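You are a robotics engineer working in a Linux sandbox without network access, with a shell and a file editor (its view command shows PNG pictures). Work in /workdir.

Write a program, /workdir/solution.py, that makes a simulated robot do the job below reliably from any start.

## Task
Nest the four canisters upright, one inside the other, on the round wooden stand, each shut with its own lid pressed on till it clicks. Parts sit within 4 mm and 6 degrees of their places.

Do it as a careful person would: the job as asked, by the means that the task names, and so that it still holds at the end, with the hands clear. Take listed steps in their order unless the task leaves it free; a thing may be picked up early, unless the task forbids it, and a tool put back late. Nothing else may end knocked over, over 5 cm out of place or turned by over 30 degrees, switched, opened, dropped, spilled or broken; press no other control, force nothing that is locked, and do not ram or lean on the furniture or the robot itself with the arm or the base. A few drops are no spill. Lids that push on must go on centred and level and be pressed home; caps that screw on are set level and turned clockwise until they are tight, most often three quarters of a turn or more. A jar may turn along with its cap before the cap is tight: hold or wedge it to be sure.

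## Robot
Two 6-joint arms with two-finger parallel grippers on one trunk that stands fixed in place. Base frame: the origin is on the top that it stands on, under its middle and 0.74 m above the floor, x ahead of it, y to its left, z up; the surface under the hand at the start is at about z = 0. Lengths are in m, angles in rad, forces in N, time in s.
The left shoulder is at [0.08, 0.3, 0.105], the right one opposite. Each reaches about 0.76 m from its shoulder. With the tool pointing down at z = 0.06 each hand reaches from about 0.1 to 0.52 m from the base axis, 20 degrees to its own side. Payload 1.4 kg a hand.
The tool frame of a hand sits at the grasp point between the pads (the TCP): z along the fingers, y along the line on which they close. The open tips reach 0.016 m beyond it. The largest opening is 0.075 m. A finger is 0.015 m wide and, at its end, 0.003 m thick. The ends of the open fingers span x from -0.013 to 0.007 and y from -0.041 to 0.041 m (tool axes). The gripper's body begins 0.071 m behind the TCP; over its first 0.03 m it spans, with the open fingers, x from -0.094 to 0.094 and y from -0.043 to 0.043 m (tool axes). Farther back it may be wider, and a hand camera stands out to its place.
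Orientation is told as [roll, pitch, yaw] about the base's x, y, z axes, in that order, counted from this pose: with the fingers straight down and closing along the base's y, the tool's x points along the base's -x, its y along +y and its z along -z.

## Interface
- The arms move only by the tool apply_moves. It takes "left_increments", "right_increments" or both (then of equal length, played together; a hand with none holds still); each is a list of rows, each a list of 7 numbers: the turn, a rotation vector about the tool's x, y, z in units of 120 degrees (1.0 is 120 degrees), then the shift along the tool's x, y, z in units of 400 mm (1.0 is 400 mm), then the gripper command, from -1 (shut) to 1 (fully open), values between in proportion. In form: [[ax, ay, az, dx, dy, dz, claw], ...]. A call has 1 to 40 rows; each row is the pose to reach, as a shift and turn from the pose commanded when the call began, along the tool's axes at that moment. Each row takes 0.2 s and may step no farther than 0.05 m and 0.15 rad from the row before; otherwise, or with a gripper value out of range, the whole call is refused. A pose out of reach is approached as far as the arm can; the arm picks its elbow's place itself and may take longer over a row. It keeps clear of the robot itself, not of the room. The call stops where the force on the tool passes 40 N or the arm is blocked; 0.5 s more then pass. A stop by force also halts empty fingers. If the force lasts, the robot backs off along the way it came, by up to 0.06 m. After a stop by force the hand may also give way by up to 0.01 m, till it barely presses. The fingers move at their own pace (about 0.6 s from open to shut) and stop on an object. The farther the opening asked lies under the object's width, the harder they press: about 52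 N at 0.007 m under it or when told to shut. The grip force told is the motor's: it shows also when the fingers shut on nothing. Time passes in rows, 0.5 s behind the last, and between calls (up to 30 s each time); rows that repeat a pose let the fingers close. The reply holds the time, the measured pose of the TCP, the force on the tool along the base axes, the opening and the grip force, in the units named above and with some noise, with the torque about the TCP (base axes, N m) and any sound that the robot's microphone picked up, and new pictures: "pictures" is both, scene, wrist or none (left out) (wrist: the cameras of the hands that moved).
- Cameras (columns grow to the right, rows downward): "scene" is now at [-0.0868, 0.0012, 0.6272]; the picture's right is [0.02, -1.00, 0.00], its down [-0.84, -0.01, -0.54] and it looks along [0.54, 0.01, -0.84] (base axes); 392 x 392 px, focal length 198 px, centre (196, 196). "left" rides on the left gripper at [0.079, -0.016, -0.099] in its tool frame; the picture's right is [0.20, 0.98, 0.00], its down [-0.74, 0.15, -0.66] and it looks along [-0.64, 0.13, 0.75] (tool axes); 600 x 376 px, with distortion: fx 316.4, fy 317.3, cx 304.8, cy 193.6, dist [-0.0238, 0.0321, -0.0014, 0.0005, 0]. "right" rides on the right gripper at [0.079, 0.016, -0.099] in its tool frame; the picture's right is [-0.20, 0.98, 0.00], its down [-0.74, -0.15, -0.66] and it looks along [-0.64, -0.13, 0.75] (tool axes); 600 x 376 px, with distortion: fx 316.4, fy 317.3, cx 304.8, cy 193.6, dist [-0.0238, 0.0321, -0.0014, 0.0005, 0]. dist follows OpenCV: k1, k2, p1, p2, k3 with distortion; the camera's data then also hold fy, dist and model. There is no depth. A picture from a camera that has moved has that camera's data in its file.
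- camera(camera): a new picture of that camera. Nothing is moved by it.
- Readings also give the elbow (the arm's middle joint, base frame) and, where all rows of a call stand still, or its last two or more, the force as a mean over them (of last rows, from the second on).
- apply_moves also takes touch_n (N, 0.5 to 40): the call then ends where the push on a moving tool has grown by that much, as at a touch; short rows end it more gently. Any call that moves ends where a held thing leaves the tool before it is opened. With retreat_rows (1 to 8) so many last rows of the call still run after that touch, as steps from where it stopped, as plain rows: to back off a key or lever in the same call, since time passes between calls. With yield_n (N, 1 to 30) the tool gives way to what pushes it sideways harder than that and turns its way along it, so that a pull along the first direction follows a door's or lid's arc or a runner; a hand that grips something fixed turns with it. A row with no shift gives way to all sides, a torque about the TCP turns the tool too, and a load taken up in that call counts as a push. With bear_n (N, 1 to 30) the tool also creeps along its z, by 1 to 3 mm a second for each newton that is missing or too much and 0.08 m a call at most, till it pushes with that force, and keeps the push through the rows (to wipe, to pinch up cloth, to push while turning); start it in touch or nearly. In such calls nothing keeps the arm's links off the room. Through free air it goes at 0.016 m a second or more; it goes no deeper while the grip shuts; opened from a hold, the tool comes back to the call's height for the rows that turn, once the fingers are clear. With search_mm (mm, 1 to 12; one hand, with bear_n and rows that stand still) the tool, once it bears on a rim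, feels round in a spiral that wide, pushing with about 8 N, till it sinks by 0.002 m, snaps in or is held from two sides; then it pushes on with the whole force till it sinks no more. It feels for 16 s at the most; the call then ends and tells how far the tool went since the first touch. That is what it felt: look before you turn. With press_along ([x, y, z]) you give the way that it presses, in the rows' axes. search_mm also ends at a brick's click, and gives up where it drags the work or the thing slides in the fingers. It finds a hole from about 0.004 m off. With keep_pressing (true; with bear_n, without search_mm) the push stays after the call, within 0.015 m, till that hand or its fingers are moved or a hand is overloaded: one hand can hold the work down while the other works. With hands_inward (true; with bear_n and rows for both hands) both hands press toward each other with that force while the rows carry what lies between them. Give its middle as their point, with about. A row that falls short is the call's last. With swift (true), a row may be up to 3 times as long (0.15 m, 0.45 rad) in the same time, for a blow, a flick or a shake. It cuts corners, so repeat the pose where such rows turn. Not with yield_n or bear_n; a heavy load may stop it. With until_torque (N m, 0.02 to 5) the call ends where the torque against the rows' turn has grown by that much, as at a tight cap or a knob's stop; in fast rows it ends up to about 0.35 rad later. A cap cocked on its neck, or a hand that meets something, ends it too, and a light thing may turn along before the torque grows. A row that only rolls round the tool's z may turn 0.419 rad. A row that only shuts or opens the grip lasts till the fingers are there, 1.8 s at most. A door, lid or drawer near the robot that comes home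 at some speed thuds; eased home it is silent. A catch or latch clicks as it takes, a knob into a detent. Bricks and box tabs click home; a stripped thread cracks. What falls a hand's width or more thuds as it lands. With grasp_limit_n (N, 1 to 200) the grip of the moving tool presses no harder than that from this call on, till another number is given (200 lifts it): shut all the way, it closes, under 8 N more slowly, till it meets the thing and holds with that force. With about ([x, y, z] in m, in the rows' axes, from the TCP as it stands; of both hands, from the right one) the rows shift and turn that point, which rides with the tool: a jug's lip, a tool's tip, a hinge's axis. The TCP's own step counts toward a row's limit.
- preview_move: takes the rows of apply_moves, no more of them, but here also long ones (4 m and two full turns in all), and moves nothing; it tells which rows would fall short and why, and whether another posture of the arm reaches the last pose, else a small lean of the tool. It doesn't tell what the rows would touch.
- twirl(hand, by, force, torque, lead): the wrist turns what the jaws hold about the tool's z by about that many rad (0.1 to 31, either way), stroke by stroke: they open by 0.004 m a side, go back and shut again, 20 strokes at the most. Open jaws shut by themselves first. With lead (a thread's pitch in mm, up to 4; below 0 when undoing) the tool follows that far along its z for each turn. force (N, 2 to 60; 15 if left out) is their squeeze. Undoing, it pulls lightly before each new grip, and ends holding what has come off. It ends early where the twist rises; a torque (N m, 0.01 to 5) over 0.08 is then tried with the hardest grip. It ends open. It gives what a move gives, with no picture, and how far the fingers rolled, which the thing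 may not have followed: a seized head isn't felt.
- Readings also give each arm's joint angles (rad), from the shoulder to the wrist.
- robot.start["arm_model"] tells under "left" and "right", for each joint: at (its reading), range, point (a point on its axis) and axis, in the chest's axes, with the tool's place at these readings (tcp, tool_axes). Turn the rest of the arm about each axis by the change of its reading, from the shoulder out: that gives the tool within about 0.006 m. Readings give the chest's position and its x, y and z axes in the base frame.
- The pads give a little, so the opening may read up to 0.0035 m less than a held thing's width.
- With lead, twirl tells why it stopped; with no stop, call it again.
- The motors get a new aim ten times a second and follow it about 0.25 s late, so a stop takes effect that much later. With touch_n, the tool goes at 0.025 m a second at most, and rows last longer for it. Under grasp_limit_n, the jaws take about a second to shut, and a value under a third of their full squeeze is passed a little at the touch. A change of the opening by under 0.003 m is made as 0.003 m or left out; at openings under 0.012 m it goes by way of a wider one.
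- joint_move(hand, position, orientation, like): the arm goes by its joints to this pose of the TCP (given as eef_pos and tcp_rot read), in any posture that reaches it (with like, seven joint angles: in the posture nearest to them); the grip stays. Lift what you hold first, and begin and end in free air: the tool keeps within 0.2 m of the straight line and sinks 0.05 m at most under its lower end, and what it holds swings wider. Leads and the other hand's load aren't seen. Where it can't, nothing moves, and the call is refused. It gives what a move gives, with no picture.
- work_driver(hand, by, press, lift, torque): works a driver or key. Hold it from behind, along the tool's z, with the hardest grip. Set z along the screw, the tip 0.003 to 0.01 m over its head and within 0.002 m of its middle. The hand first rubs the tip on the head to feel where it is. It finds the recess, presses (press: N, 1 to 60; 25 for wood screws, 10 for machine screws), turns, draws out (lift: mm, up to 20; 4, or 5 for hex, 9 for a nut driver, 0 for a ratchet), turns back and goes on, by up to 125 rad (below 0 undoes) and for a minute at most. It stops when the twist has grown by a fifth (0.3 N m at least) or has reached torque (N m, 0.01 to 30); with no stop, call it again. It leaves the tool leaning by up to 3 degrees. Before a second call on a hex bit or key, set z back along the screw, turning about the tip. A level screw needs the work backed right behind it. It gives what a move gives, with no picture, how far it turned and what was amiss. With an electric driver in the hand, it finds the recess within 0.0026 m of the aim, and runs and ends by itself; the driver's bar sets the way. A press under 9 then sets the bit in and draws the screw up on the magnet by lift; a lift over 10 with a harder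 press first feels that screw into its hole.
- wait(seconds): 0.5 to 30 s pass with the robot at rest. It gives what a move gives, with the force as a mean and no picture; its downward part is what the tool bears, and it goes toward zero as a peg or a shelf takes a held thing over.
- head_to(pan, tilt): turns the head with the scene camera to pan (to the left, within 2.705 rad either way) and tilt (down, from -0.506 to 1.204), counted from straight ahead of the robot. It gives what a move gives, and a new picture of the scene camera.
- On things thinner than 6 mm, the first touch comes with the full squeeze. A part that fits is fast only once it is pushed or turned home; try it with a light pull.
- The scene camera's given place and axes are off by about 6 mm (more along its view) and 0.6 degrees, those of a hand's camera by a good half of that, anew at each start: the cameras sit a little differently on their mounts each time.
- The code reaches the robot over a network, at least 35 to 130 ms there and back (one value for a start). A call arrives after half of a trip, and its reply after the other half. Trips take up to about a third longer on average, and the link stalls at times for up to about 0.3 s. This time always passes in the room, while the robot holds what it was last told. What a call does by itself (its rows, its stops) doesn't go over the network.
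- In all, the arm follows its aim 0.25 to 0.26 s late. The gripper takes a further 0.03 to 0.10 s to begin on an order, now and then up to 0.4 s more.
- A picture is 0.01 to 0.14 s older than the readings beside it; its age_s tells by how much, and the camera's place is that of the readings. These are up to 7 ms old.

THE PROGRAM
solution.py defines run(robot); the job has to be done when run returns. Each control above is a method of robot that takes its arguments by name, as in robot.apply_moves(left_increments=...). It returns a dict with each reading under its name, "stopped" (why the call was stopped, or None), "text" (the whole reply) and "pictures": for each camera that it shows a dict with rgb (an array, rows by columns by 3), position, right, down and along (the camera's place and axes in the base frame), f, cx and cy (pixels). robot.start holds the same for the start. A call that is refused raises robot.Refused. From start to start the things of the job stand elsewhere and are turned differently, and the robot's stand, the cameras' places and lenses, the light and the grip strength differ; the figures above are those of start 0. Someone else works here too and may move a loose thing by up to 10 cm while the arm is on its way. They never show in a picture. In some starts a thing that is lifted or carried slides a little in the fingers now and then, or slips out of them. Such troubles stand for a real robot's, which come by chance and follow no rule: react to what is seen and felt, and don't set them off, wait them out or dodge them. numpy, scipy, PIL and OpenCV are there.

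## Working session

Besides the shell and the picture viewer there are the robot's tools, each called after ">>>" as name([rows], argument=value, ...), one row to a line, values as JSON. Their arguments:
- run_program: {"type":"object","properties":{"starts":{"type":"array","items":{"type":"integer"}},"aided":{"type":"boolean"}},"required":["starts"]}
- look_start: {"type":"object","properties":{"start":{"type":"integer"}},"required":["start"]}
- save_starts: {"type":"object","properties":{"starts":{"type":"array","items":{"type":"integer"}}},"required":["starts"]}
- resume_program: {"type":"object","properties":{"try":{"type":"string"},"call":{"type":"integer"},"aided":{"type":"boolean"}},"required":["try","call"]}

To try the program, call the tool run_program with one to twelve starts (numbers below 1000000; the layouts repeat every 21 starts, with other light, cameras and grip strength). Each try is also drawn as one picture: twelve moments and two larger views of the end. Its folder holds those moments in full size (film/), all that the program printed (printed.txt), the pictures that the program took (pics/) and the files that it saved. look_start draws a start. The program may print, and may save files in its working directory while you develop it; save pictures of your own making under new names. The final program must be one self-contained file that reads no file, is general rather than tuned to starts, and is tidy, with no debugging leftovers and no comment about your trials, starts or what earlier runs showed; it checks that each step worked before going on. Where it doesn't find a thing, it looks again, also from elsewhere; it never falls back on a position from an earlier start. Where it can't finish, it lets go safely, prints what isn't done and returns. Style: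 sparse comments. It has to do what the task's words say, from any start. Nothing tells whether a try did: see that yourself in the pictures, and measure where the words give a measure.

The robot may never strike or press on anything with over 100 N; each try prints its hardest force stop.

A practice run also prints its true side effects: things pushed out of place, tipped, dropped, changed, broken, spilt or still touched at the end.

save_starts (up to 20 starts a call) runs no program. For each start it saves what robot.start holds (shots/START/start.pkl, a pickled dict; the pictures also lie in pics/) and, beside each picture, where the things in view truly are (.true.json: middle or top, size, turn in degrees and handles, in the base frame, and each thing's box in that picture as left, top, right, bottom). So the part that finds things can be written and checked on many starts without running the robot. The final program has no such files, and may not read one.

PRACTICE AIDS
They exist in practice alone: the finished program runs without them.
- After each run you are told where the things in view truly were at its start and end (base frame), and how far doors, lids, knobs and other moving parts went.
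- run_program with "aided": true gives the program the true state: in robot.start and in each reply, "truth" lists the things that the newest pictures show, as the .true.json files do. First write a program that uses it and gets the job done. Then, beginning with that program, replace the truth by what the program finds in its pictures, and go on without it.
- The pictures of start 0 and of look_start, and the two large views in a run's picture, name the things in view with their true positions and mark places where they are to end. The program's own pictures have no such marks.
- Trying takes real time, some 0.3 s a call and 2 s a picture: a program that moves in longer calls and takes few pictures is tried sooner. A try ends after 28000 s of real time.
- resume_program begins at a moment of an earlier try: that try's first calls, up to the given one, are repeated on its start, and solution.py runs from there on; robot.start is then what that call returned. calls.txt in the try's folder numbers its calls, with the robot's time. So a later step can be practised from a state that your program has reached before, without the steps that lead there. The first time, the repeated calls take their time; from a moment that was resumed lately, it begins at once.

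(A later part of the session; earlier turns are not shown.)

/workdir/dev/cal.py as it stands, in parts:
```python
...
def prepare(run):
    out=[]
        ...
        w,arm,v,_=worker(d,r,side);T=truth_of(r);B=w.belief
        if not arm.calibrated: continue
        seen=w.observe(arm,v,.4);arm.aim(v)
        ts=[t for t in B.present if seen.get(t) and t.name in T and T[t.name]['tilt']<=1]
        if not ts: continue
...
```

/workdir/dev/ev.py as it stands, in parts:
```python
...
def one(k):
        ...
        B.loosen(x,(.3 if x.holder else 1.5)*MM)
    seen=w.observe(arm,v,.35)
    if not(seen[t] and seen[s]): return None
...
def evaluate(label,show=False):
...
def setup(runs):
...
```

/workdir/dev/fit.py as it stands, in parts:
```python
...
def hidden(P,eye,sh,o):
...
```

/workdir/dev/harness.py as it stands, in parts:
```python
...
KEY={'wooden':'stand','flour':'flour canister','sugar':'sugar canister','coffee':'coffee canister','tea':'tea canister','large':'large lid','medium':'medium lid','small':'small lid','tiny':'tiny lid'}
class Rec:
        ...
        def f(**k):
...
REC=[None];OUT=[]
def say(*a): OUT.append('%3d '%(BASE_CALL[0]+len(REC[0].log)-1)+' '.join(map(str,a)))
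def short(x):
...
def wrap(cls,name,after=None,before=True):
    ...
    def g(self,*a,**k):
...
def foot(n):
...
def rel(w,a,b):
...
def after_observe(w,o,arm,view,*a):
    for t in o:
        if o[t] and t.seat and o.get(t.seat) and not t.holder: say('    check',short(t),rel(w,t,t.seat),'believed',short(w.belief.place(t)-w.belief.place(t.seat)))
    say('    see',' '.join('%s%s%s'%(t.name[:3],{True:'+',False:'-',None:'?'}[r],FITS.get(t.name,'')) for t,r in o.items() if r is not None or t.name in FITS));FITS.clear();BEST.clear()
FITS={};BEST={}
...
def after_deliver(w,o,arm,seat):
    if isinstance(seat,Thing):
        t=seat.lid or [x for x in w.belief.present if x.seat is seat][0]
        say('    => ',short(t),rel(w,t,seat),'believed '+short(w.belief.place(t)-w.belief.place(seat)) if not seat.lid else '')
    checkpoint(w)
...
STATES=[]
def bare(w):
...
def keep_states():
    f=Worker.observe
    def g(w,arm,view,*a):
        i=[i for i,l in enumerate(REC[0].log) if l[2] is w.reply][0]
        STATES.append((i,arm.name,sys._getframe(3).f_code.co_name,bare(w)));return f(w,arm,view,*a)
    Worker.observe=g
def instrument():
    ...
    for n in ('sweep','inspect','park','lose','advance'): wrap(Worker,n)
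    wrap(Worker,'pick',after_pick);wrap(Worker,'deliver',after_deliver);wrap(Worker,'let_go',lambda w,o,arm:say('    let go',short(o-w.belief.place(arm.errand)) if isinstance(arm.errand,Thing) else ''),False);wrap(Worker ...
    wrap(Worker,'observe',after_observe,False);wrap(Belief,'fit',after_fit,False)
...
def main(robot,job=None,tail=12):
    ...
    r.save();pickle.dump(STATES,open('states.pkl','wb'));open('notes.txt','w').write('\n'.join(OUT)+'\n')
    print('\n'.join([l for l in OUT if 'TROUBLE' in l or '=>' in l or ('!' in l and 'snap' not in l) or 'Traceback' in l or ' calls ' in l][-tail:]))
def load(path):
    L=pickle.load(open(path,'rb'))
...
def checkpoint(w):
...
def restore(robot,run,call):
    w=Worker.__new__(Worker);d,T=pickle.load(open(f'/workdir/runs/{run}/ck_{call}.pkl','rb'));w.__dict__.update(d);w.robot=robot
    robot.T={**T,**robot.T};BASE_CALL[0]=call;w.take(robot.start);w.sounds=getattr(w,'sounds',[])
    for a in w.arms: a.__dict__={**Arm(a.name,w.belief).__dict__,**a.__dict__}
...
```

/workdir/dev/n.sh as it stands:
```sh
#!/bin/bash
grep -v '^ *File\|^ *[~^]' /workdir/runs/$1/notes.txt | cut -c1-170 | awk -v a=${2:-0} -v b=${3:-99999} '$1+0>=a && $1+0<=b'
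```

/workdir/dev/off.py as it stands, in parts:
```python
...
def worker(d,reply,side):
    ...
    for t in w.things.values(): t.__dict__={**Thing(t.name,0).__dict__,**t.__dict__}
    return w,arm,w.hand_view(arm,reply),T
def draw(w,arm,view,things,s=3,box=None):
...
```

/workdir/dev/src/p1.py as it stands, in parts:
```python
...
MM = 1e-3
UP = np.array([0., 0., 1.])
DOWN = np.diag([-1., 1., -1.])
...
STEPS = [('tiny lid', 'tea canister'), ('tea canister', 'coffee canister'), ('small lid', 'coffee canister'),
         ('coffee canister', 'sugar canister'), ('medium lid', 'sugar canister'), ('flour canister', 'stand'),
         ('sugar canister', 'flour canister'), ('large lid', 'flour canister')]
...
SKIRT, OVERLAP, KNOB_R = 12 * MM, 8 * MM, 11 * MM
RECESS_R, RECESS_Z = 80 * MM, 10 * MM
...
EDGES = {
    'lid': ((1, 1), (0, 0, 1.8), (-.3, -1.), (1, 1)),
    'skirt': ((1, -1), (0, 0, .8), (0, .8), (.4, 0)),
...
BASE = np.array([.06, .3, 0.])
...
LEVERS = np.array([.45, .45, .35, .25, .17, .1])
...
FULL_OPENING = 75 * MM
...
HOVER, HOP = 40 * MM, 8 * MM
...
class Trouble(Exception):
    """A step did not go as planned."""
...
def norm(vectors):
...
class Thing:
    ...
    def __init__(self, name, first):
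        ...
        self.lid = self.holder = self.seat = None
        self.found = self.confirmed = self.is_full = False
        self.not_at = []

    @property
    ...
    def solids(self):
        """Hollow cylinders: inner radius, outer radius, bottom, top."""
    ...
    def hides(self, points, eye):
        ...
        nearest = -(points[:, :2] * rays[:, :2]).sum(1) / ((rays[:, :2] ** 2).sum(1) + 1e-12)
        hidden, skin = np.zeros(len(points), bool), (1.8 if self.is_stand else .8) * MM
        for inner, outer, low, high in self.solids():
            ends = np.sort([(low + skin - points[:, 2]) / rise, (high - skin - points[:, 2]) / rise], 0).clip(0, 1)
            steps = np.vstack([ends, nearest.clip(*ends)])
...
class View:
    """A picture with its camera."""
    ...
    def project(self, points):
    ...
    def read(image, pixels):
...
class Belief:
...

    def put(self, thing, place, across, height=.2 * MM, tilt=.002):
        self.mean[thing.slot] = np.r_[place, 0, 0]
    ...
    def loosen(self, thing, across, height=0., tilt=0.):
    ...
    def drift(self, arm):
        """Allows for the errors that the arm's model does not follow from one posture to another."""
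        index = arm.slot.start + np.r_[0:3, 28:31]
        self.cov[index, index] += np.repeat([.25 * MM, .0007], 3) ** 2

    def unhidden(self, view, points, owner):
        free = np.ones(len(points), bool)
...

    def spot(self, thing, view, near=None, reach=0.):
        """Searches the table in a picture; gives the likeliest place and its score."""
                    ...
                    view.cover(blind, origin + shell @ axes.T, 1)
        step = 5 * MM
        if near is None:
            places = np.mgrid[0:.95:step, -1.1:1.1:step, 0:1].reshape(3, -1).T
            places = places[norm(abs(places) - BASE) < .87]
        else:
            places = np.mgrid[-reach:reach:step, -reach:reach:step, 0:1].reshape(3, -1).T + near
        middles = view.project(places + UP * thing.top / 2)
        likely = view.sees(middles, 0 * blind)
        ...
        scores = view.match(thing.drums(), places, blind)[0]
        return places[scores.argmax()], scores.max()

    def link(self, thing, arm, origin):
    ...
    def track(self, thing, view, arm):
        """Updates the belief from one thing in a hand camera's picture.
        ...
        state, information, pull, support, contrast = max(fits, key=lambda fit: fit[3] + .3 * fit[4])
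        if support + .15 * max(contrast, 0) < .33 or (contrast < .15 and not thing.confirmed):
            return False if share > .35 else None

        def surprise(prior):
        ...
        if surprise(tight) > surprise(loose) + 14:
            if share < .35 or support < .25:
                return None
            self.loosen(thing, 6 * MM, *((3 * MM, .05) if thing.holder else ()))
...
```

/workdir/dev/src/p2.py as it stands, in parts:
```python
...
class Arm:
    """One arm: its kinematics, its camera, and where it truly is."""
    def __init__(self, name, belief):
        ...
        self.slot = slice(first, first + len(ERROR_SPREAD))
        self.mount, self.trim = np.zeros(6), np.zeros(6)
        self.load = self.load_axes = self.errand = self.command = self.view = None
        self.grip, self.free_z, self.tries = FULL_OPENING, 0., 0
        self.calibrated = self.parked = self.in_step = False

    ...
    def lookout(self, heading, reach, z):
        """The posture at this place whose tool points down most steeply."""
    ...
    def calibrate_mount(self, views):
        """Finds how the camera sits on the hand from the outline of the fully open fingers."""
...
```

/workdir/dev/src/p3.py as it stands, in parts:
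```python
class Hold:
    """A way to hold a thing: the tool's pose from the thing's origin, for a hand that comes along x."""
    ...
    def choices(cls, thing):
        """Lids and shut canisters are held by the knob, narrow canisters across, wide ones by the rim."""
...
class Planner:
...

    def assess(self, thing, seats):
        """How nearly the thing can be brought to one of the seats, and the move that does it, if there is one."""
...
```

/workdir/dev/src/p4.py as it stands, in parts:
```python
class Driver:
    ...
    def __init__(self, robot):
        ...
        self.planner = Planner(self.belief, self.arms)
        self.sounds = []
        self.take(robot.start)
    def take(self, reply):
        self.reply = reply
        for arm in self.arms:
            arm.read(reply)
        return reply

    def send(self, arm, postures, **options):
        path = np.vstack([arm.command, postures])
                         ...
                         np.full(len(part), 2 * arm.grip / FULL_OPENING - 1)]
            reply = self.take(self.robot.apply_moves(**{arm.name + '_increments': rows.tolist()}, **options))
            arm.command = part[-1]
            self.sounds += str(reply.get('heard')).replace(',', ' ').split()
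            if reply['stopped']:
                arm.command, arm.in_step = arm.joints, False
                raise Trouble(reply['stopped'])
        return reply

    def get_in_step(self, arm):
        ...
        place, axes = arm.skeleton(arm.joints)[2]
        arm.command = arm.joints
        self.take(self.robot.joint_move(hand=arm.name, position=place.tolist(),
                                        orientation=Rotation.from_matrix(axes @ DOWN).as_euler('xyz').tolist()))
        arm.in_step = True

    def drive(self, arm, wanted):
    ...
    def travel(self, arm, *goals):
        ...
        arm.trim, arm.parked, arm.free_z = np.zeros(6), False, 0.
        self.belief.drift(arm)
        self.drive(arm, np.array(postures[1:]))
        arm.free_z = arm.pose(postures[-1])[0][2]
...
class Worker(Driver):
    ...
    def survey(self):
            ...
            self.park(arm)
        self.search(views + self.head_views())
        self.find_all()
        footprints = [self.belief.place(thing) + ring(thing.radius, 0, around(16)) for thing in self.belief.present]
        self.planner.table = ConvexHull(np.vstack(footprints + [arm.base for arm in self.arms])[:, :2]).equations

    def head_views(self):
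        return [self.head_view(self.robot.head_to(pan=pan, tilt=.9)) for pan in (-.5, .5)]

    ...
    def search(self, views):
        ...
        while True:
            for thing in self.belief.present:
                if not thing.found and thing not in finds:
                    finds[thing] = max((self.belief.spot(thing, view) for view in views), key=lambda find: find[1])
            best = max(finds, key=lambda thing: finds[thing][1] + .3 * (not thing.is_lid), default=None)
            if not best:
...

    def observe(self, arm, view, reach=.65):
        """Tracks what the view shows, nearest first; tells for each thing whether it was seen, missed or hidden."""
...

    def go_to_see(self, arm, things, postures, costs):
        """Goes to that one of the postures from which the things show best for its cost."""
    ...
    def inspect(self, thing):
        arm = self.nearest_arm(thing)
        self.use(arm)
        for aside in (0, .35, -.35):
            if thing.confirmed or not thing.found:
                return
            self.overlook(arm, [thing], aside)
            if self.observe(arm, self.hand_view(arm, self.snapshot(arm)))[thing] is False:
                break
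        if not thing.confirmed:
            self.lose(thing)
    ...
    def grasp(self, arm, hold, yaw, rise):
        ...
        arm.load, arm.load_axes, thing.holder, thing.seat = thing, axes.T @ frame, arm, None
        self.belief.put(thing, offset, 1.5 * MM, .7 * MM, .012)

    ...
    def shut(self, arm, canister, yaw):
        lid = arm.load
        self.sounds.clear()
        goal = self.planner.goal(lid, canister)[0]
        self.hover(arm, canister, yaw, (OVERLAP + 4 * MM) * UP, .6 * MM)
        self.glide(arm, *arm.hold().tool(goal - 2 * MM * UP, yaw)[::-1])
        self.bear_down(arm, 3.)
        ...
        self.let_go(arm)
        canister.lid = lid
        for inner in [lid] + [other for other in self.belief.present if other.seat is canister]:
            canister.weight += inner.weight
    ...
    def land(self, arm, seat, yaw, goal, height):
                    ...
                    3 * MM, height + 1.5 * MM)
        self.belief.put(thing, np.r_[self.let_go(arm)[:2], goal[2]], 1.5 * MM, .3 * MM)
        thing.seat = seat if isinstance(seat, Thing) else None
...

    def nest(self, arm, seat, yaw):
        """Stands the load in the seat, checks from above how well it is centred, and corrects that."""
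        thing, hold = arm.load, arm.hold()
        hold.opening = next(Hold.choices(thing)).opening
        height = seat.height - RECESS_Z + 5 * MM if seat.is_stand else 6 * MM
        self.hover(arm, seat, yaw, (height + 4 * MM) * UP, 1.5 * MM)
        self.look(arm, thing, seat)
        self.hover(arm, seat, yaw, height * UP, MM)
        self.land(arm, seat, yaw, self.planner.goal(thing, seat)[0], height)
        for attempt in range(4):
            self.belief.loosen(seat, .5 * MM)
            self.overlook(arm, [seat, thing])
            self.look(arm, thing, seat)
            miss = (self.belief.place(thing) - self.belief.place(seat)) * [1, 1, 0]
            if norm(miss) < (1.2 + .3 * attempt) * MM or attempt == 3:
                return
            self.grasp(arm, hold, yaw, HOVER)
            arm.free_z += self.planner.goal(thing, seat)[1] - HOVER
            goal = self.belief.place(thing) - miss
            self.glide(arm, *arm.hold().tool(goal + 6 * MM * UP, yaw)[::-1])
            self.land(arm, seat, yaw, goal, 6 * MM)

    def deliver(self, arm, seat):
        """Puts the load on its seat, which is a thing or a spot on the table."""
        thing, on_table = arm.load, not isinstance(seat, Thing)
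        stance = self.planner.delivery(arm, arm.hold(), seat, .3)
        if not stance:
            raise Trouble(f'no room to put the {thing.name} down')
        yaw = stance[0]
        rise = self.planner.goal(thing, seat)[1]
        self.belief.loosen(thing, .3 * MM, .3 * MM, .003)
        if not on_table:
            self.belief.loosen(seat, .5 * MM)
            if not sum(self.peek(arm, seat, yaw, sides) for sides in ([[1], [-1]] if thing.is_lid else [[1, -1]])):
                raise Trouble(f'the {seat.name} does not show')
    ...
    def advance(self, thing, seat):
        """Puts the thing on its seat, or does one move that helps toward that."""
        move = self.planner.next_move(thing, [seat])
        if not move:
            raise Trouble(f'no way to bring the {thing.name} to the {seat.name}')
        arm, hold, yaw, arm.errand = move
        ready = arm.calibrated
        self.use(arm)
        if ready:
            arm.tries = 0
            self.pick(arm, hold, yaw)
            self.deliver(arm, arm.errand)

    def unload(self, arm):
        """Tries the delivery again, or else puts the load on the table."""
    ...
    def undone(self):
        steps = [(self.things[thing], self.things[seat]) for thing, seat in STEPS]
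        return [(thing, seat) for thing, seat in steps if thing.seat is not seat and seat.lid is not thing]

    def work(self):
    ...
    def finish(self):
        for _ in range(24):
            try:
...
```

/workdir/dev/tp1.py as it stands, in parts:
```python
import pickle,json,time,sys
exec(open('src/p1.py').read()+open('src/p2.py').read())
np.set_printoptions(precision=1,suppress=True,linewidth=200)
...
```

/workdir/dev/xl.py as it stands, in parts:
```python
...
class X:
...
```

```bash
cd /workdir/dev && python - <<'E'
s=open('src/p1.py').read()
a=s.index("    'lid': ((1, 1)");b=s.index("    'foot':")
s=s[:a]+'''    'lid': ((1, 1), (-.55, -.75, .65), (-.7, -1.05), (1, 1)),
    'skirt': ((1, -1), (.3, -.2, .35), (0, 0), (.4, 0)),
    'knob': ((1, 1), (1.55, 0, 1.85), (1.55, -1.), (.2, .2)),
    'rim': ((1, 1), (-.1, .3, 1.15), (-.15, 0), (.9, .3)),
    'mouth': ((-1, 1), (-.15, .35, .7), (-.2, .85), (.9, .3)),
    'stand': ((1, 1), (-.85, -.95, 1.65), (-1., -1.95), (1, 1)),
    'recess': ((-1, 1), (.35, .25, 0), (.25, .45), (.6, .6)),
'''+s[b:]
s=s.replace('''        hidden, skin = np.zeros(len(points), bool), (1.8 if self.is_stand else .8) * MM
        for inner, outer, low, high in self.solids():
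''','''        hidden = np.zeros(len(points), bool)
        for inner, outer, low, high in self.solids():
            skin = min(1.8 * MM, .4 * (outer - inner))
''')
s=s.replace("def put(self, thing, place, across, height=.2 * MM, tilt=.002):","def put(self, thing, place, across, height=.05 * MM, tilt=.001):")
s=s.replace('''        index = arm.slot.start + np.r_[0:3, 28:31]
        self.cov[index, index] += np.repeat([.25 * MM, .0007], 3) ** 2
''','''        index = arm.slot.start + np.r_[0:3, 28:31]
        way, arm.looked_from = norm((arm.joints - arm.looked_from) * LEVERS), arm.joints
        self.cov[index, index] += np.repeat([.6 * MM, .0015], 3) ** 2 * min(way / .3, 1)
''')
s=s.replace("self.found = self.confirmed = self.is_full = False","self.found = self.confirmed = self.is_full = self.in_place = False")
s=s.replace('''        if support + .15 * max(contrast, 0) < .33 or (contrast < .15 and not thing.confirmed):
            return False if share > .35 else None
''','''        if support + .15 * max(contrast, 0) < .35 or (contrast < .15 and not thing.confirmed):
            return False if share > .35 else None
        is_sure = support + .15 * contrast > .45
        if not (is_sure or thing.confirmed):
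            return None
''').replace("            if share < .35 or support < .25:\n","            if not is_sure:\n")
s=s.replace("places = places[norm(abs(places) - BASE) < .87]","places = places[norm(abs(places) - BASE) < .83]")
s=s.replace('''        return places[scores.argmax()], scores.max()
''','''        best = places[scores.argmax()]
        return best, scores.max() - max(norm(abs(best) - BASE) - .68, 0)
''')
s=s.replace('''    def spot(self, thing, view, near=None, reach=0.):''','''    def spot(self, thing, view):''')
a=s.index("        step = 5 * MM\n");b=s.index("        middles = view.project(places + UP")
s=s[:a]+'''        places = np.mgrid[0:.9:.005, -1.1:1.1:.005, 0:1].reshape(3, -1).T
        places = places[norm(abs(places) - BASE) < .83]
'''+s[b:]
open('src/p1.py','w').write(s)

s=open('src/p2.py').read()
s=s.replace("self.mount, self.trim = np.zeros(6), np.zeros(6)","self.mount, self.trim, self.looked_from = np.zeros((3, 6))")
s=s.replace("self.grip, self.free_z, self.tries = FULL_OPENING, 0., 0","self.grip, self.load_width, self.free_z, self.tries = FULL_OPENING, 0., 0., 0")
s=s.replace("self.calibrated = self.parked = self.in_step = False","self.parked = self.in_step = False")
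open('src/p2.py','w').write(s)

s=open('src/p4.py').read()
s=s.replace("        self.belief.drift(arm)\n","")
s=s.replace('''            reply = self.take(self.robot.apply_moves(**{arm.name + '_increments': rows.tolist()}, **options))
            arm.command = part[-1]
            self.sounds += str(reply.get('heard')).replace(',', ' ').split()
            if reply['stopped']:
                arm.command, arm.in_step = arm.joints, False
                raise Trouble(reply['stopped'])
        return reply
''','''            reply = self.call('apply_moves', **{arm.name + '_increments': rows.tolist()}, **options)
            arm.command = arm.joints if reply['stopped'] else part[-1]
            if arm.load and ('left the tool' in str(reply['stopped'])
                             or arm.opening < min(arm.load_width / 2, arm.load_width - 2.5 * MM)):
                raise Trouble(f'the {self.note_drop(arm).name} slipped out')
            if reply['stopped']:
                arm.in_step = False
                raise Trouble(reply['stopped'])
        return reply

    def note_drop(self, arm):
        """Supposes that the load has fallen straight down, on its seat or on the table."""
        thing, place = arm.load, self.belief.place(arm.load) * [1, 1, 0]
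        arm.load = thing.holder = None
        arm.in_step = thing.confirmed = False
        if isinstance(arm.errand, Thing):
            goal = self.planner.goal(thing, arm.errand)[0]
            if norm((goal - place)[:2]) < 20 * MM:
                thing.seat, place[2] = arm.errand, goal[2]
        self.belief.put(thing, place, 10 * MM, *((2 * MM, .05) if thing.seat else ()))
        return thing
''')
s=s.replace('''    def send(self, arm''','''    def call(self, control, **arguments):
        try:
            reply = self.take(getattr(self.robot, control)(**arguments))
        except self.robot.Refused as refusal:
            raise Trouble(str(refusal)) from refusal
        self.sounds += str(reply.get('heard'))
        return reply

    def send(self, arm''').replace("self.sounds = []","self.sounds = ''").replace("self.sounds.clear()","self.sounds = ''")
s=s.replace('''        arm.command = arm.joints
        self.take(self.robot.joint_move(hand=arm.name, position=place.tolist(),
                                        orientation=Rotation.from_matrix(axes @ DOWN).as_euler('xyz').tolist()))
        arm.in_step = True
''','''        joints = arm.joints
        self.call('joint_move', hand=arm.name, position=place.tolist(),
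                  orientation=Rotation.from_matrix(axes @ DOWN).as_euler('xyz').tolist())
        arm.command, arm.in_step = joints, True
''')
s=s.replace("self.head_view(self.robot.head_to(pan=pan, tilt=.9))","self.head_view(self.call('head_to', pan=pan, tilt=.9))")
s=s.replace('''        self.search(views + self.head_views())
        self.find_all()
''','''        self.search(views + self.head_views())
        self.sweep()
        self.find_all()
''')
a=s.index('    def observe(');b=s.index('    def go_to_see(')
s=s[:a]+'''    def observe(self, arm, reply, things, reach=.65):
        """Tracks the things, nearest first; tells for each whether it was seen, missed or hidden."""
        view = self.hand_view(arm, reply)
        self.belief.drift(arm)
        distances = {thing: norm(self.belief.place(thing) - view.eye) for thing in things if thing.found}
        seen = {thing: self.belief.track(thing, view, arm) if distances[thing] < reach else None
                for thing in sorted(distances, key=lambda thing: (not thing.holder, distances[thing]))}
        for thing in seen:
            if seen[thing] is False and not thing.holder:
                thing.confirmed = False
        return seen

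    def look(self, arm, *needed):
        """Updates the belief from a new picture, and tells whether the last of the needed things showed in it."""
        seen = self.observe(arm, self.snapshot(arm), self.belief.present, .45)
        for thing in needed:
            if seen[thing] is False and not thing.holder:
                raise Trouble(f'the {thing.name} is not where it was')
        return bool(seen[needed[-1]])

    def lose(self, thing):
        thing.not_at.append(self.belief.place(thing))
        thing.found = thing.confirmed = thing.in_place = False
        thing.seat = None

    def sweep(self):
        """Looks over the table with both hands, which also shows how their cameras and readings are off."""
        shots = []
        for arm in self.arms:
            self.use(arm)
            self.set_grip(arm, FULL_OPENING)
            for reach, z, headings in ((.21, .19, (1.15, .6, .05, -.5, -1.)), (.36, .21, (-.8, -.3, .2, .7))):
                for heading in headings:
                    self.travel(arm, arm.lookout(heading * arm.side, reach, z))
                    shots.append((arm, self.snapshot(arm)))
            arm.calibrate_mount([View(reply['pictures'][arm.name]) for each, reply in shots if each is arm])
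        things = self.belief.present
        for _ in range(4):
            results = [self.observe(arm, reply, things) for arm, reply in shots]
            for thing in results[0]:
                if not thing.confirmed and any(result[thing] is False for result in results):
                    self.lose(thing)
            things = [thing for thing in self.belief.present if not thing.found]
            if not things:
                return
            self.search([self.hand_view(arm, reply) for arm, reply in shots])

'''+s[b:]
s=s.replace('''            self.overlook(arm, [thing], aside)
            if self.observe(arm, self.hand_view(arm, self.snapshot(arm)))[thing] is False:
                break
''','''            self.overlook(arm, [thing], aside)
            if self.observe(arm, self.snapshot(arm), self.belief.present)[thing] is False and not thing.seat:
                break
''').replace('''        self.use(arm)
        for aside in (0, .35, -.35):''','''        self.use(arm)
        self.belief.loosen(thing, 5 * MM)
        for aside in (0, .35, -.35):''')
s=s.replace('''                for arm in self.arms:
                    self.use(arm)
                    self.sweep(arm)
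''','''                for thing in self.belief.present:
                    thing.not_at = []
                self.sweep()
''').replace('''        if not arm.calibrated:
            self.sweep(arm)
''','')
s=s.replace("        self.belief.put(thing, offset, 1.5 * MM, .7 * MM, .012)","        arm.load_width, thing.in_place = arm.opening, False\n        self.belief.put(thing, offset, 1.5 * MM, .7 * MM, .012)")
s=s.replace('''        self.hover(arm, canister, yaw, (OVERLAP + 4 * MM) * UP, .6 * MM)
''','''        self.hover(arm, canister, yaw, (OVERLAP + 9 * MM) * UP, 1.5 * MM)
        self.look(arm, lid, canister)
        self.hover(arm, canister, yaw, (OVERLAP + 4 * MM) * UP, .6 * MM)
''').replace('''        goal = self.planner.goal(lid, canister)[0]
        self.hover(arm, canister, yaw, (OVERLAP + 9''','''        self.hover(arm, canister, yaw, (OVERLAP + 9''').replace('''        self.glide(arm, *arm.hold().tool(goal - 2 * MM''','''        goal = self.planner.goal(lid, canister)[0]
        self.glide(arm, *arm.hold().tool(goal - 2 * MM''')
s=s.replace("        canister.lid = lid\n","        canister.lid, lid.in_place = lid, True\n")
s=s.replace("self.belief.put(thing, np.r_[self.let_go(arm)[:2], goal[2]], 1.5 * MM, .3 * MM)","self.belief.put(thing, np.r_[self.let_go(arm)[:2], goal[2]], 2 * MM)")
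a=s.index('    def nest(');b=s.index('    def deliver(')
s=s[:a]+'''    def nest(self, arm, seat, yaw):
        thing = arm.load
        height = seat.height - RECESS_Z + 5 * MM if seat.is_stand else 6 * MM
        self.hover(arm, seat, yaw, (height + 4 * MM) * UP, 1.5 * MM)
        self.look(arm, thing, seat)
        self.hover(arm, seat, yaw, height * UP, MM)
        self.land(arm, seat, yaw, self.planner.goal(thing, seat)[0], height)

    def centre(self, thing, seat):
        """Checks from above how well the thing stands in its seat, and corrects that."""
        arm = self.nearest_arm(seat)
        self.use(arm)
        self.belief.loosen(seat, MM)
        for aside in (0, .3, -.3):
            self.overlook(arm, [seat, thing], aside)
            seen = self.observe(arm, self.snapshot(arm), self.belief.present, .45)
            if seen[thing] and seen[seat]:
                break
        else:
            raise Trouble(f'the {thing.name} does not show in its place')
        miss = (self.belief.place(thing) - self.belief.place(seat)) * [1, 1, 0]
        thing.in_place = norm(miss) < (2.8 if seat.is_stand else min(1.2 + .4 * thing.nudges, 3)) * MM
        if not thing.in_place:
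            thing.nudges += 1
            arm, hold, yaw = self.planner.nudge(thing)
            arm.errand, arm.tries = seat, 0
            self.use(arm)
            self.grasp(arm, hold, yaw, HOVER)
            goal = self.belief.place(thing) - miss
            goal[2], height = self.planner.goal(thing, seat)[0][2], 17 * MM if seat.is_stand else 6 * MM
            self.glide(arm, *arm.hold().tool(goal + height * UP, yaw)[::-1])
            self.land(arm, seat, yaw, goal, height)

'''+s[b:]
s=s.replace('''        move = self.planner.next_move(thing, [seat])
        if not move:''','''        if thing.seat is seat and not thing.is_lid:
            return self.centre(thing, seat)
        move = self.planner.next_move(thing, [seat])
        if not move:''')
s=s.replace('''        ready = arm.calibrated
        self.use(arm)
        if ready:
            arm.tries = 0
            self.pick(arm, hold, yaw)
            self.deliver(arm, arm.errand)
''','''        arm.tries = 0
        self.use(arm)
        self.pick(arm, hold, yaw)
        self.deliver(arm, arm.errand)
''')
s=s.replace('''        steps = [(self.things[thing], self.things[seat]) for thing, seat in STEPS]
        return [(thing, seat) for thing, seat in steps if thing.seat is not seat and seat.lid is not thing]
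''','''        return [(self.things[thing], self.things[seat]) for thing, seat in STEPS if not self.things[thing].in_place]
''').replace("for _ in range(24):","for _ in range(40):")
open('src/p4.py','w').write(s)
s=open('src/p1.py').read()
s=s.replace("        self.not_at = []\n","        self.not_at, self.nudges = [], 0\n")
open('src/p1.py','w').write(s)
s=open('src/p3.py').read()
s=s.replace('''    def assess(self''','''    def nudge(self, thing):
        """The best arm, hold and yaw for shifting the thing within its seat."""
        options = [(arm, hold, self.stance(arm, hold, self.belief.place(thing), HOVER, self.lift(thing)[1], care=.5))
                   for arm in self.arms for hold in Hold.choices(thing)]
        options = [option for option in options if option[2]]
        if not options:
            raise Trouble(f'no way to centre the {thing.name}')
        arm, hold, (yaw, _) = max(options, key=lambda option: option[2][1] - 1.2 * option[1].pitch)
        return arm, hold, yaw

    def assess(self''')
open('src/p3.py','w').write(s)

s=open('harness.py').read()
s=s.replace("""    def g(w,arm,view,*a):
        i=[i for i,l in enumerate(REC[0].log) if l[2] is w.reply][0]
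        STATES.append((i,arm.name,sys._getframe(3).f_code.co_name,bare(w)));return f(w,arm,view,*a)""","""    def g(w,arm,reply,*a):
        i=[i for i,l in enumerate(REC[0].log) if l[2] is reply][0]
        STATES.append((i,arm.name,sys._getframe(3).f_code.co_name,bare(w)));return f(w,arm,reply,*a)""")
s=s.replace("        if o[t] and t.seat and o.get(t.seat) and not t.holder:","        if o[t] is False and t.name in REC[0].T: say('    MISS',short(t),FITS.get(t.name),'off by %.0f'%(norm(w.belief.place(t)-foot(t.name))*1e3))\n        if o[t] and t.seat and o.get(t.seat) and not t.holder and sys._getframe(2).f_code.co_name=='centre':")
s=s.replace("t=seat.lid or [x for x in w.belief.present if x.seat is seat][0]\n        say('    => ',short(t),rel(w,t,seat),'believed '+short(w.belief.place(t)-w.belief.place(seat)) if not seat.lid else '')","if seat.lid: say('    shut',short(seat))")
s=s.replace("wrap(Worker,'grasp');","wrap(Worker,'grasp',before=False);wrap(Worker,'centre',lambda w,o,t,seat:(t.in_place and say('    =>',short(t),rel(w,t,seat).replace('true ',''),'nudges',t.nudges),checkpoint(w)),False);")
s=s.replace("w.sounds=getattr(w,'sounds',[])","w.sounds=''")
s=s.replace("    print('\\n'.join([l for l in OUT if 'TROUBLE' in l or '=>' in l or ('!' in l and 'snap' not in l) or 'Traceback' in l or ' calls ' in l][-tail:]))","    K=[' '.join(l.replace('TROUBLE in','T').replace('canister','').replace('tilt 0','').split())[:110] for l in OUT if 'TROUBLE' in l or '=>' in l or ('!' in l and 'snap' not in l and 'left the' not in l) or 'Traceback' in l or ' calls ' in l]\n    K=[l for k,l in enumerate(K) if k==0 or l.split()[1:]!=K[k-1].split()[1:]];print('; '.join(K[-tail:]))")
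open('harness.py','w').write(s)
s=open('cal.py').read()
s=s.replace("        if not arm.calibrated: continue\n        seen=w.observe(arm,v,.4)","        seen=w.observe(arm,r,B.present,.4)");open('cal.py','w').write(s)
s=open('ev.py').read()
s=s.replace("w.observe(arm,v,.35)","w.observe(arm,r,B.present,.35)");open('ev.py','w').write(s)
s=open('off.py').read()
s=s.replace("    return w,arm,w.hand","    for a in w.arms: a.__dict__={**Arm(a.name,w.belief).__dict__,'looked_from':a.joints,**a.__dict__}\n    return w,arm,w.hand");open('off.py','w').write(s)
E
cat > t1.py <<'E'
from ev import *
setup(['022_start17','023_start0','023_start1','023_start3','023_start7'])
evaluate('now',2)
E
export OMP_NUM_THREADS=1 OPENBLAS_NUM_THREADS=1; python t1.py | sed 's/np.float64//g'; ./res.sh
```

```text
now: held can n18 -0.4/1.68 lat 0.95 | held flour n11 -1.5/2.45 lat 4.11 | held lid n24 +0.3/1.72 lat 0.80 | stands can n35 +0.1/1.14 lat 0.76 | stands flour n6 +0.8/1.16 lat 0.82 | 
[('held can', (-3.5), (1.8), 8, 'start17', 10, 'cof'), ('held can', (-5.2), (-0.5), 10, 'start17', 18, 'cof'), ('stands can', (2.4), (-1.1), 17, 'start17', 45, 'cof'), ('held lid', (3.2), (0.7), 17, 'start17', 45, 'med'), ('held lid', (-4.0), (1.9), 17, 'start17', 47, 'med'), ('held flour', (1.8), (2.1), 33, 'start17', 80, 'flo'), ('held flour', (0.2), (2.5), 47, 'start0', 273, 'flo'), ('held lid', (-3.4), (0.2), 58, 'start1', 89, 'tin'), ('held lid', (-1.9), (-1.8), 30, 'start7', 310, 'med'), ('held lid', (2.9), (-0.8), 36, 'start7', 312, 'med'), ('held flour', (-0.8), (-5.4), 52, 'start7', 344, 'flo'), ('held flour', (0.1), (-4.7), 52, 'start7', 346, 'flo'), ('held flour', (-0.9), (-5.9), 52, 'start7', 348, 'flo'), ('held flour', (-0.7), (-5.5), 51, 'start7', 350, 'flo'), ('held flour', (-2.4), (-1.6), 52,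 'start7', 372, 'flo'), ('held flour', (-4.5), (-5.3), 52, 'start7', 374, 'flo'), ('held flour', (-3.4), (-3.3), 52, 'start7', 376, 'flo'), ('held flour', (-4.6), (-4.2), 52, 'start7', 378, 'flo'), ('stands flour', (2.0), (0.5), 51, 'start7', 423, 'flo'), ('held can', (1.1), (-2.4), 11, 'start7', 446, 'sug'), ('stands can', (4.3), (-1.1), 35, 'start7', 528, 'sug'), ('held lid', (2.0), (-1.2), 35, 'start7', 528, 'lar'), ('stands can', (3.1), (1.2), 41, 'start7', 530, 'sug'), ('held lid', (3.0), (-0.5), 41, 'start7', 530, 'lar')]
```

>>> run_program(starts=[1,3,2,4], aided=true)

```text
start 1: the program ran to its end; ended at 666 s after 273 calls; force stops 0; side effects: none; picture: runs/024_start1/film.png
truly, at the start (base frame, m): wooden stand middle [0.375, 0.25, 0.011], turned -90.0 degrees; flour canister middle [0.631, 0.381, 0.062], turned 173.0 degrees; sugar canister middle [0.55, -0.002, 0.048], turned -108.0 degrees; coffee canister middle [0.436, -0.195, 0.035], turned 82.0 degrees; tea canister middle [0.496, 0.644, 0.021], turned 105.0 degrees; large canister lid middle [0.332, 0.012, 0.014], turned 142.0 degrees; medium canister lid middle [0.402, 0.466, 0.014], turned -168.0 degrees; small canister lid middle [0.131, 0.531, 0.014], turned 36.0 degrees; tiny canister lid middle [0.259, -0.206, 0.014], turned -39.0 degrees
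truly, at the end (base frame, m): wooden stand middle [0.375, 0.25, 0.011], turned -90.0 degrees; flour canister middle [0.631, 0.381, 0.062], turned 173.0 degrees; sugar canister middle [0.55, -0.002, 0.048], turned -108.0 degrees; large canister lid middle [0.386, -0.056, 0.014], turned 141.0 degrees; medium canister lid middle [0.402, 0.466, 0.014], turned -168.0 degrees; small canister lid middle [0.549, -0.001, 0.079], turned -142.0 degrees
157 => tea [0. 0. 4.] nudges 2; 271 => coffee [-1. 1. 4.] nudges 1; 271 T advance no way to bring the medium lid to the sugar; 273 calls 274 pics 61 real 624 cpu 61

start 3: the program ran to its end; ended at 520 s after 213 calls; force stops 0; side effects: none; picture: runs/024_start3/film.png
truly, at the start (base frame, m): wooden stand middle [0.38, 0.248, 0.011], turned -90.0 degrees; flour canister middle [0.474, 0.466, 0.062], turned -89.0 degrees; sugar canister middle [0.618, 0.17, 0.048], turned -83.0 degrees; coffee canister middle [0.44, 0.011, 0.035], turned -105.0 degrees; tea canister middle [0.369, 0.613, 0.021], turned 52.0 degrees; large canister lid middle [0.26, 0.028, 0.014], turned -174.0 degrees; medium canister lid middle [0.286, 0.435, 0.014], turned -180.0 degrees; small canister lid middle [0.214, 0.598, 0.014], turned -42.0 degrees; tiny canister lid middle [0.414, -0.218, 0.014], turned 108.0 degrees
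truly, at the end (base frame, m): wooden stand middle [0.38, 0.248, 0.011], turned -90.0 degrees; flour canister middle [0.492, 0.53, 0.062], turned -88.0 degrees; sugar canister middle [0.618, 0.17, 0.048], turned -83.0 degrees; large canister lid middle [0.26, 0.028, 0.014], turned -174.0 degrees; medium canister lid middle [0.286, 0.435, 0.014], turned -180.0 degrees; small canister lid middle [0.619, 0.17, 0.079], turned -116.0 degrees
133 => tea [0. 0. 4.] nudges 0; 211 => coffee [1. 0. 4.] nudges 1; 211 T advance no way to bring the medium lid to the sugar; 213 calls 214 pics 51 real 514 cpu 70

start 2: the program ran to its end; ended at 809 s after 343 calls; force stops 0; side effects: none; picture: runs/024_start2/film.png
truly, at the start (base frame, m): wooden stand middle [0.425, -0.15, 0.011], turned 90.0 degrees; flour canister middle [0.305, -0.407, 0.062], turned -107.0 degrees; sugar canister middle [0.21, -0.068, 0.048], turned 47.0 degrees; coffee canister middle [0.296, 0.178, 0.035], turned 39.0 degrees; tea canister middle [0.37, -0.591, 0.021], turned 175.0 degrees; large canister lid middle [0.608, 0.06, 0.014], turned 93.0 degrees; medium canister lid middle [0.563, -0.347, 0.014], turned -2.0 degrees; small canister lid middle [0.483, -0.485, 0.014], turned -179.0 degrees; tiny canister lid middle [0.507, 0.284, 0.014], turned -37.0 degrees
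truly, at the end (base frame, m): wooden stand middle [0.425, -0.15, 0.011], turned 90.0 degrees; flour canister middle [0.426, -0.151, 0.072], turned -60.0 degrees; large canister lid middle [0.426, -0.151, 0.139], turned 28.0 degrees
127 => tea [-1. 0. 4.] nudges 0; 195 => coffee [0. 0. 4.] nudges 0; 253 => flour [ 1. 0. 10.] nudges 0; 281 => sugar [0. 1. 4.] nudges 0; 343 calls 344 pics 76 real 776 cpu 45

start 4: the program ran to its end; ended at 830 s after 368 calls; force stops 0; side effects: none; picture: runs/024_start4/film.png
truly, at the start (base frame, m): wooden stand middle [0.404, -0.162, 0.011], turned 134.0 degrees; flour canister middle [0.333, -0.405, 0.062], turned -139.0 degrees; sugar canister middle [0.165, -0.104, 0.048], turned 115.0 degrees; coffee canister middle [0.087, 0.084, 0.035], turned 65.0 degrees; tea canister middle [0.666, -0.404, 0.021], turned 33.0 degrees; large canister lid middle [0.309, 0.038, 0.014], turned 46.0 degrees; medium canister lid middle [0.597, -0.053, 0.014], turned 20.0 degrees; small canister lid middle [0.696, -0.263, 0.014], turned -96.0 degrees; tiny canister lid middle [0.285, 0.221, 0.014], turned -2.0 degrees
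truly, at the end (base frame, m): wooden stand middle [0.405, -0.162, 0.011], turned 134.0 degrees; flour canister middle [0.407, -0.163, 0.072], turned -99.0 degrees; sugar canister middle [0.406, -0.162, 0.062], turned 94.0 degrees; large canister lid middle [0.407, -0.163, 0.139], turned 14.0 degrees; small canister lid middle [0.405, -0.163, 0.093], turned -68.0 degrees
145 => tea [-1. 1. 4.] nudges 1; 230 => coffee [-1. 0. 4.] nudges 0; 292 => flour [ 1. 1. 10.] nudges 0; 333 => sugar [ 0. -1. 4.] nudges 1; 368 calls 369 pics 82 real 819 cpu 47
```

```bash
cd /workdir/dev; python why.py 024_start3 211 | cut -c1-200 | head -19; python why.py 024_start1 271 | cut -c1-200 | head -19; for r in 1 2 3 4; do ./n.sh 024_start$r | grep 'MISS\|check' | sed 's/ tilt 0//; s/  */ /g' | tr '\n' ';'; echo; done
```

```text
medium lid sugar canister [('sta', [0.39, 0.24]), ('flo', [0.48, 0.46]), ('sug', [0.63, 0.16]), ('cof', [0.63, 0.16]), ('lar', [0.26, 0.02]), ('med', [0.3, 0.43])]
left reach 0.27 0.58
  0.05 pick 17 24 24 17 24 24 24 24 24 | put . . . . . . . . .
  0.20 pick 24 24 24 24 24 24 24 24 24 | put . . . . . . . . .
  0.33 pick 24 24 24 24 24 24 24 24 24 | put . . . . . . . . .
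  0.46 pick 24 24 24 24 24 24 24 24 24 | put . . . . . . . . .
  0.60 pick 24 24 24 24 24 24 24 24 24 | put . . . . . . . . .
  0.74 pick 24 24 24 24 24 24 6 24 6 | put 61 61 61 . . . . . .
  0.86 pick 22 22 22 22 18 22 -9 22 -9 | put 57 57 57 57 57 . . . .
right reach 0.77 0.73
  0.05 pick . . . . . . . . . | put . . . . . . . . .
  0.20 pick . . . . . . . . . | put . . . . . . . . .
  0.33 pick . . . . . . . . . | put . . . . . . . . .
  0.46 pick . . . . . . . . . | put . . . . . . . . .
  0.60 pick . . . . . . . . . | put . . . . . . . . .
  0.74 pick . . . . . . . . . | put . . . . . . . . .
  0.86 pick . . . . . . . . . | put . . . . . . . . .
1.5
medium lid [([0.26, 0.54], 1.5), ([0.3, 0.6], 1.5), ([0.26, 0.46], 1.5), ([0.2, 0.5], 1.5), ([0.46, 0.04], 1.5), ([0.14, -0.08], 1.5), ([0.26, 0.38], 1.5), ([0.46, -0.04], 1.5), ([0.2, -0.12], 1.5), (
medium lid sugar canister [('sta', [0.37, 0.25]), ('flo', [0.63, 0.39]), ('sug', [0.55, 0.0]), ('cof', [0.55, 0.0]), ('lar', [0.38, -0.05]), ('med', [0.4, 0.47])]
left reach 0.38 0.57
  0.05 pick 24 24 24 24 24 24 24 24 24 | put . . . . . . . . .
  0.20 pick 24 24 24 24 24 24 24 24 24 | put . . . . . . . . .
  0.33 pick 24 24 24 24 24 24 24 24 24 | put . . . . . . . . .
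  0.46 pick 24 24 24 24 24 24 24 24 24 | put . . . . . . . . .
  0.60 pick 24 24 24 24 24 24 24 24 24 | put . . . . . . . . .
  0.74 pick 24 24 14 24 6 24 6 24 17 | put 61 61 61 . . . . . .
  0.86 pick 22 22 3 22 -9 22 -9 22 6 | put 57 57 57 57 57 . . . .
right reach 0.84 0.57
  0.05 pick . . . . . . . . . | put . . . . . . . . .
  0.20 pick . . . . . . . . . | put . . . . . . . . .
  0.33 pick . . . . . . . . . | put . . . . . . . . .
  0.46 pick . . . . . . . . . | put . . . . . . . . .
  0.60 pick . . . . . . . . . | put . . . . . . . . .
  0.74 pick . . . . . . . . . | put 61 61 61 . . . . . .
  0.86 pick . . . . . . . . . | put 57 57 57 57 57 . . . .
1.5
medium lid [([0.36, 0.5], 1.5), ([0.32, 0.56], 1.5), ([0.28, 0.5], 1.5), ([0.24, 0.56], 1.5), ([0.4, 0.56], 1.5), ([0.2, 0.04], 1.5), ([0.44, 0.5], 1.5), ([0.16, 0.54], 1.5), ([0.32, 0.44], 1.5), ([0.
 47 MISS small lid 27/0/4.0 off by 1457; 47 MISS small lid 25/0/1.1 off by 1457;125 check tea true [ 2. -4. 4.] believed [ 2. -4. 4.];141 check tea true [ 1. -2. 4.] believed [ 1.2 -1.9 4. ];157 check tea true [0. 0. 4.] believed [-0.4 0. 4. ];182 MISS large lid 8/5/2.3 off by 91;185 MISS large lid 6/5/4.7 off by 91;190 MISS large lid 7/4/0.7 off by 91;217 MISS large lid 6/17/7.1 off by 92;254 check coffee true [ 4. -1. 4.] believed [ 5. -1.5 4. ];271 check coffee true [-1. 1. 4.] believed [0.7 0.4 4. ];
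127 check tea true [-1. 0. 4.] believed [-1.1 -0.3 4. ];195 check coffee true [0. 0. 4.] believed [-0.2 0.2 4. ];253 check flour true [ 1. 0. 10.] believed [ 0.5 0.6 10. ];281 check sugar true [0. 1. 4.] believed [ 0. -0.7 4. ];
 47 MISS small lid 13/0/0.9 off by 1567;133 check tea true [0. 0. 4.] believed [ 0.9 -0.4 4. ];194 check coffee true [1. 1. 4.] believed [2.2 0.9 4. ];211 check coffee true [1. 0. 4.] believed [0.5 0.4 4. ];
128 check tea true [-1. 2. 4.] believed [-0.4 1.6 4. ];145 check tea true [-1. 1. 4.] believed [-0.7 1. 4. ];230 check coffee true [-1. 0. 4.] believed [-1. -0.2 4. ];292 check flour true [ 1. 1. 10.] believed [ 0.7 0.1 10. ];318 check sugar true [2. 0. 4.] believed [2.2 0.1 4. ];333 check sugar true [ 0. -1. 4.] believed [ 0.8 -0.4 4. ];
```

```bash
cd /workdir/dev && ./n.sh 024_start1 96 141 | grep -v 'bear\|park' | cut -c1-120; cat > mv.py <<'E'
"""mv.py RUN: when things truly moved"""
from harness import *
L=pickle.load(open(f'/workdir/runs/{sys.argv[1]}/log.pkl','rb'));last={}
for i,(n,k,r) in enumerate(L):
    for t in r.get('truth',[]):
        key=KEY.get(t['name'].split()[0]) or t['name'];c=np.array(t['centre'])
        if key in last and norm(c-last[key][1])>.004 and key.startswith(tuple(sys.argv[2:]) or ''): print(key,last[key][0],last[key][1].round(3).tolist(),'->',i,c.tolist(),t['tilt'])
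        last[key]=i,c
E
python mv.py 024_start3 flour; python mv.py 024_start1 large;  ./n.sh 024_start3 | grep 'pick\|deliver' | tr '\n' ';'
```

```text
100     see tea+56/25/0.8
100     held [  8.3  -0.2 -62.2  -2.2   1.3] planned [  9.1   0.  -63. ] w 22.8 lag [  0.3 -12.1 -11.4  20.8  -2.4  -1.9
100 deliver left coffee
103     see tea+63/46/0.2 cof+62/88/0.9
109     see cof+59/67/5.3
118     let go [ 0.7 -0.7  3.3]
120 advance tea coffee
125     check tea true [ 2. -4.  4.] tilt 0 believed [ 2. -4.  4.]
125     see tea+72/88/1.2 cof+63/89/2.8 sug+65/41/1.9
128     see tea+72/75/1.3 cof+64/75/1.0
130     see tea+67/80/0.4 cof+58/59/0.5
137     let go [ 0.8 -0.   3.7]
139 advance tea coffee
141     check tea true [ 1. -2.  4.] tilt 0 believed [ 1.2 -1.9  4. ]
141     see tea+72/88/1.7 cof+65/89/0.5 sug+68/48/1.7
flour canister 107 [0.474, 0.466, 0.062] -> 108 [0.483, 0.497, 0.062] 0
flour canister 108 [0.483, 0.497, 0.062] -> 109 [0.492, 0.53, 0.062] 0
large lid 176 [0.332, 0.012, 0.014] -> 177 [0.386, -0.056, 0.014] 0
 48 pick left tea p0.60 y-0 0.763; 60 deliver left [ 360. -120.    0.]; 72 pick right tiny lid p0.05 y-0 0.208; 83 deliver right tea;106 pick left tea p0.46 y-0 -0.951;119 deliver left coffee;133 pick left small lid p0.33 y-0 1.055;144 deliver left coffee;169 pick left coffee p0.86 y-0 -0.656;179 deliver left sugar;
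```

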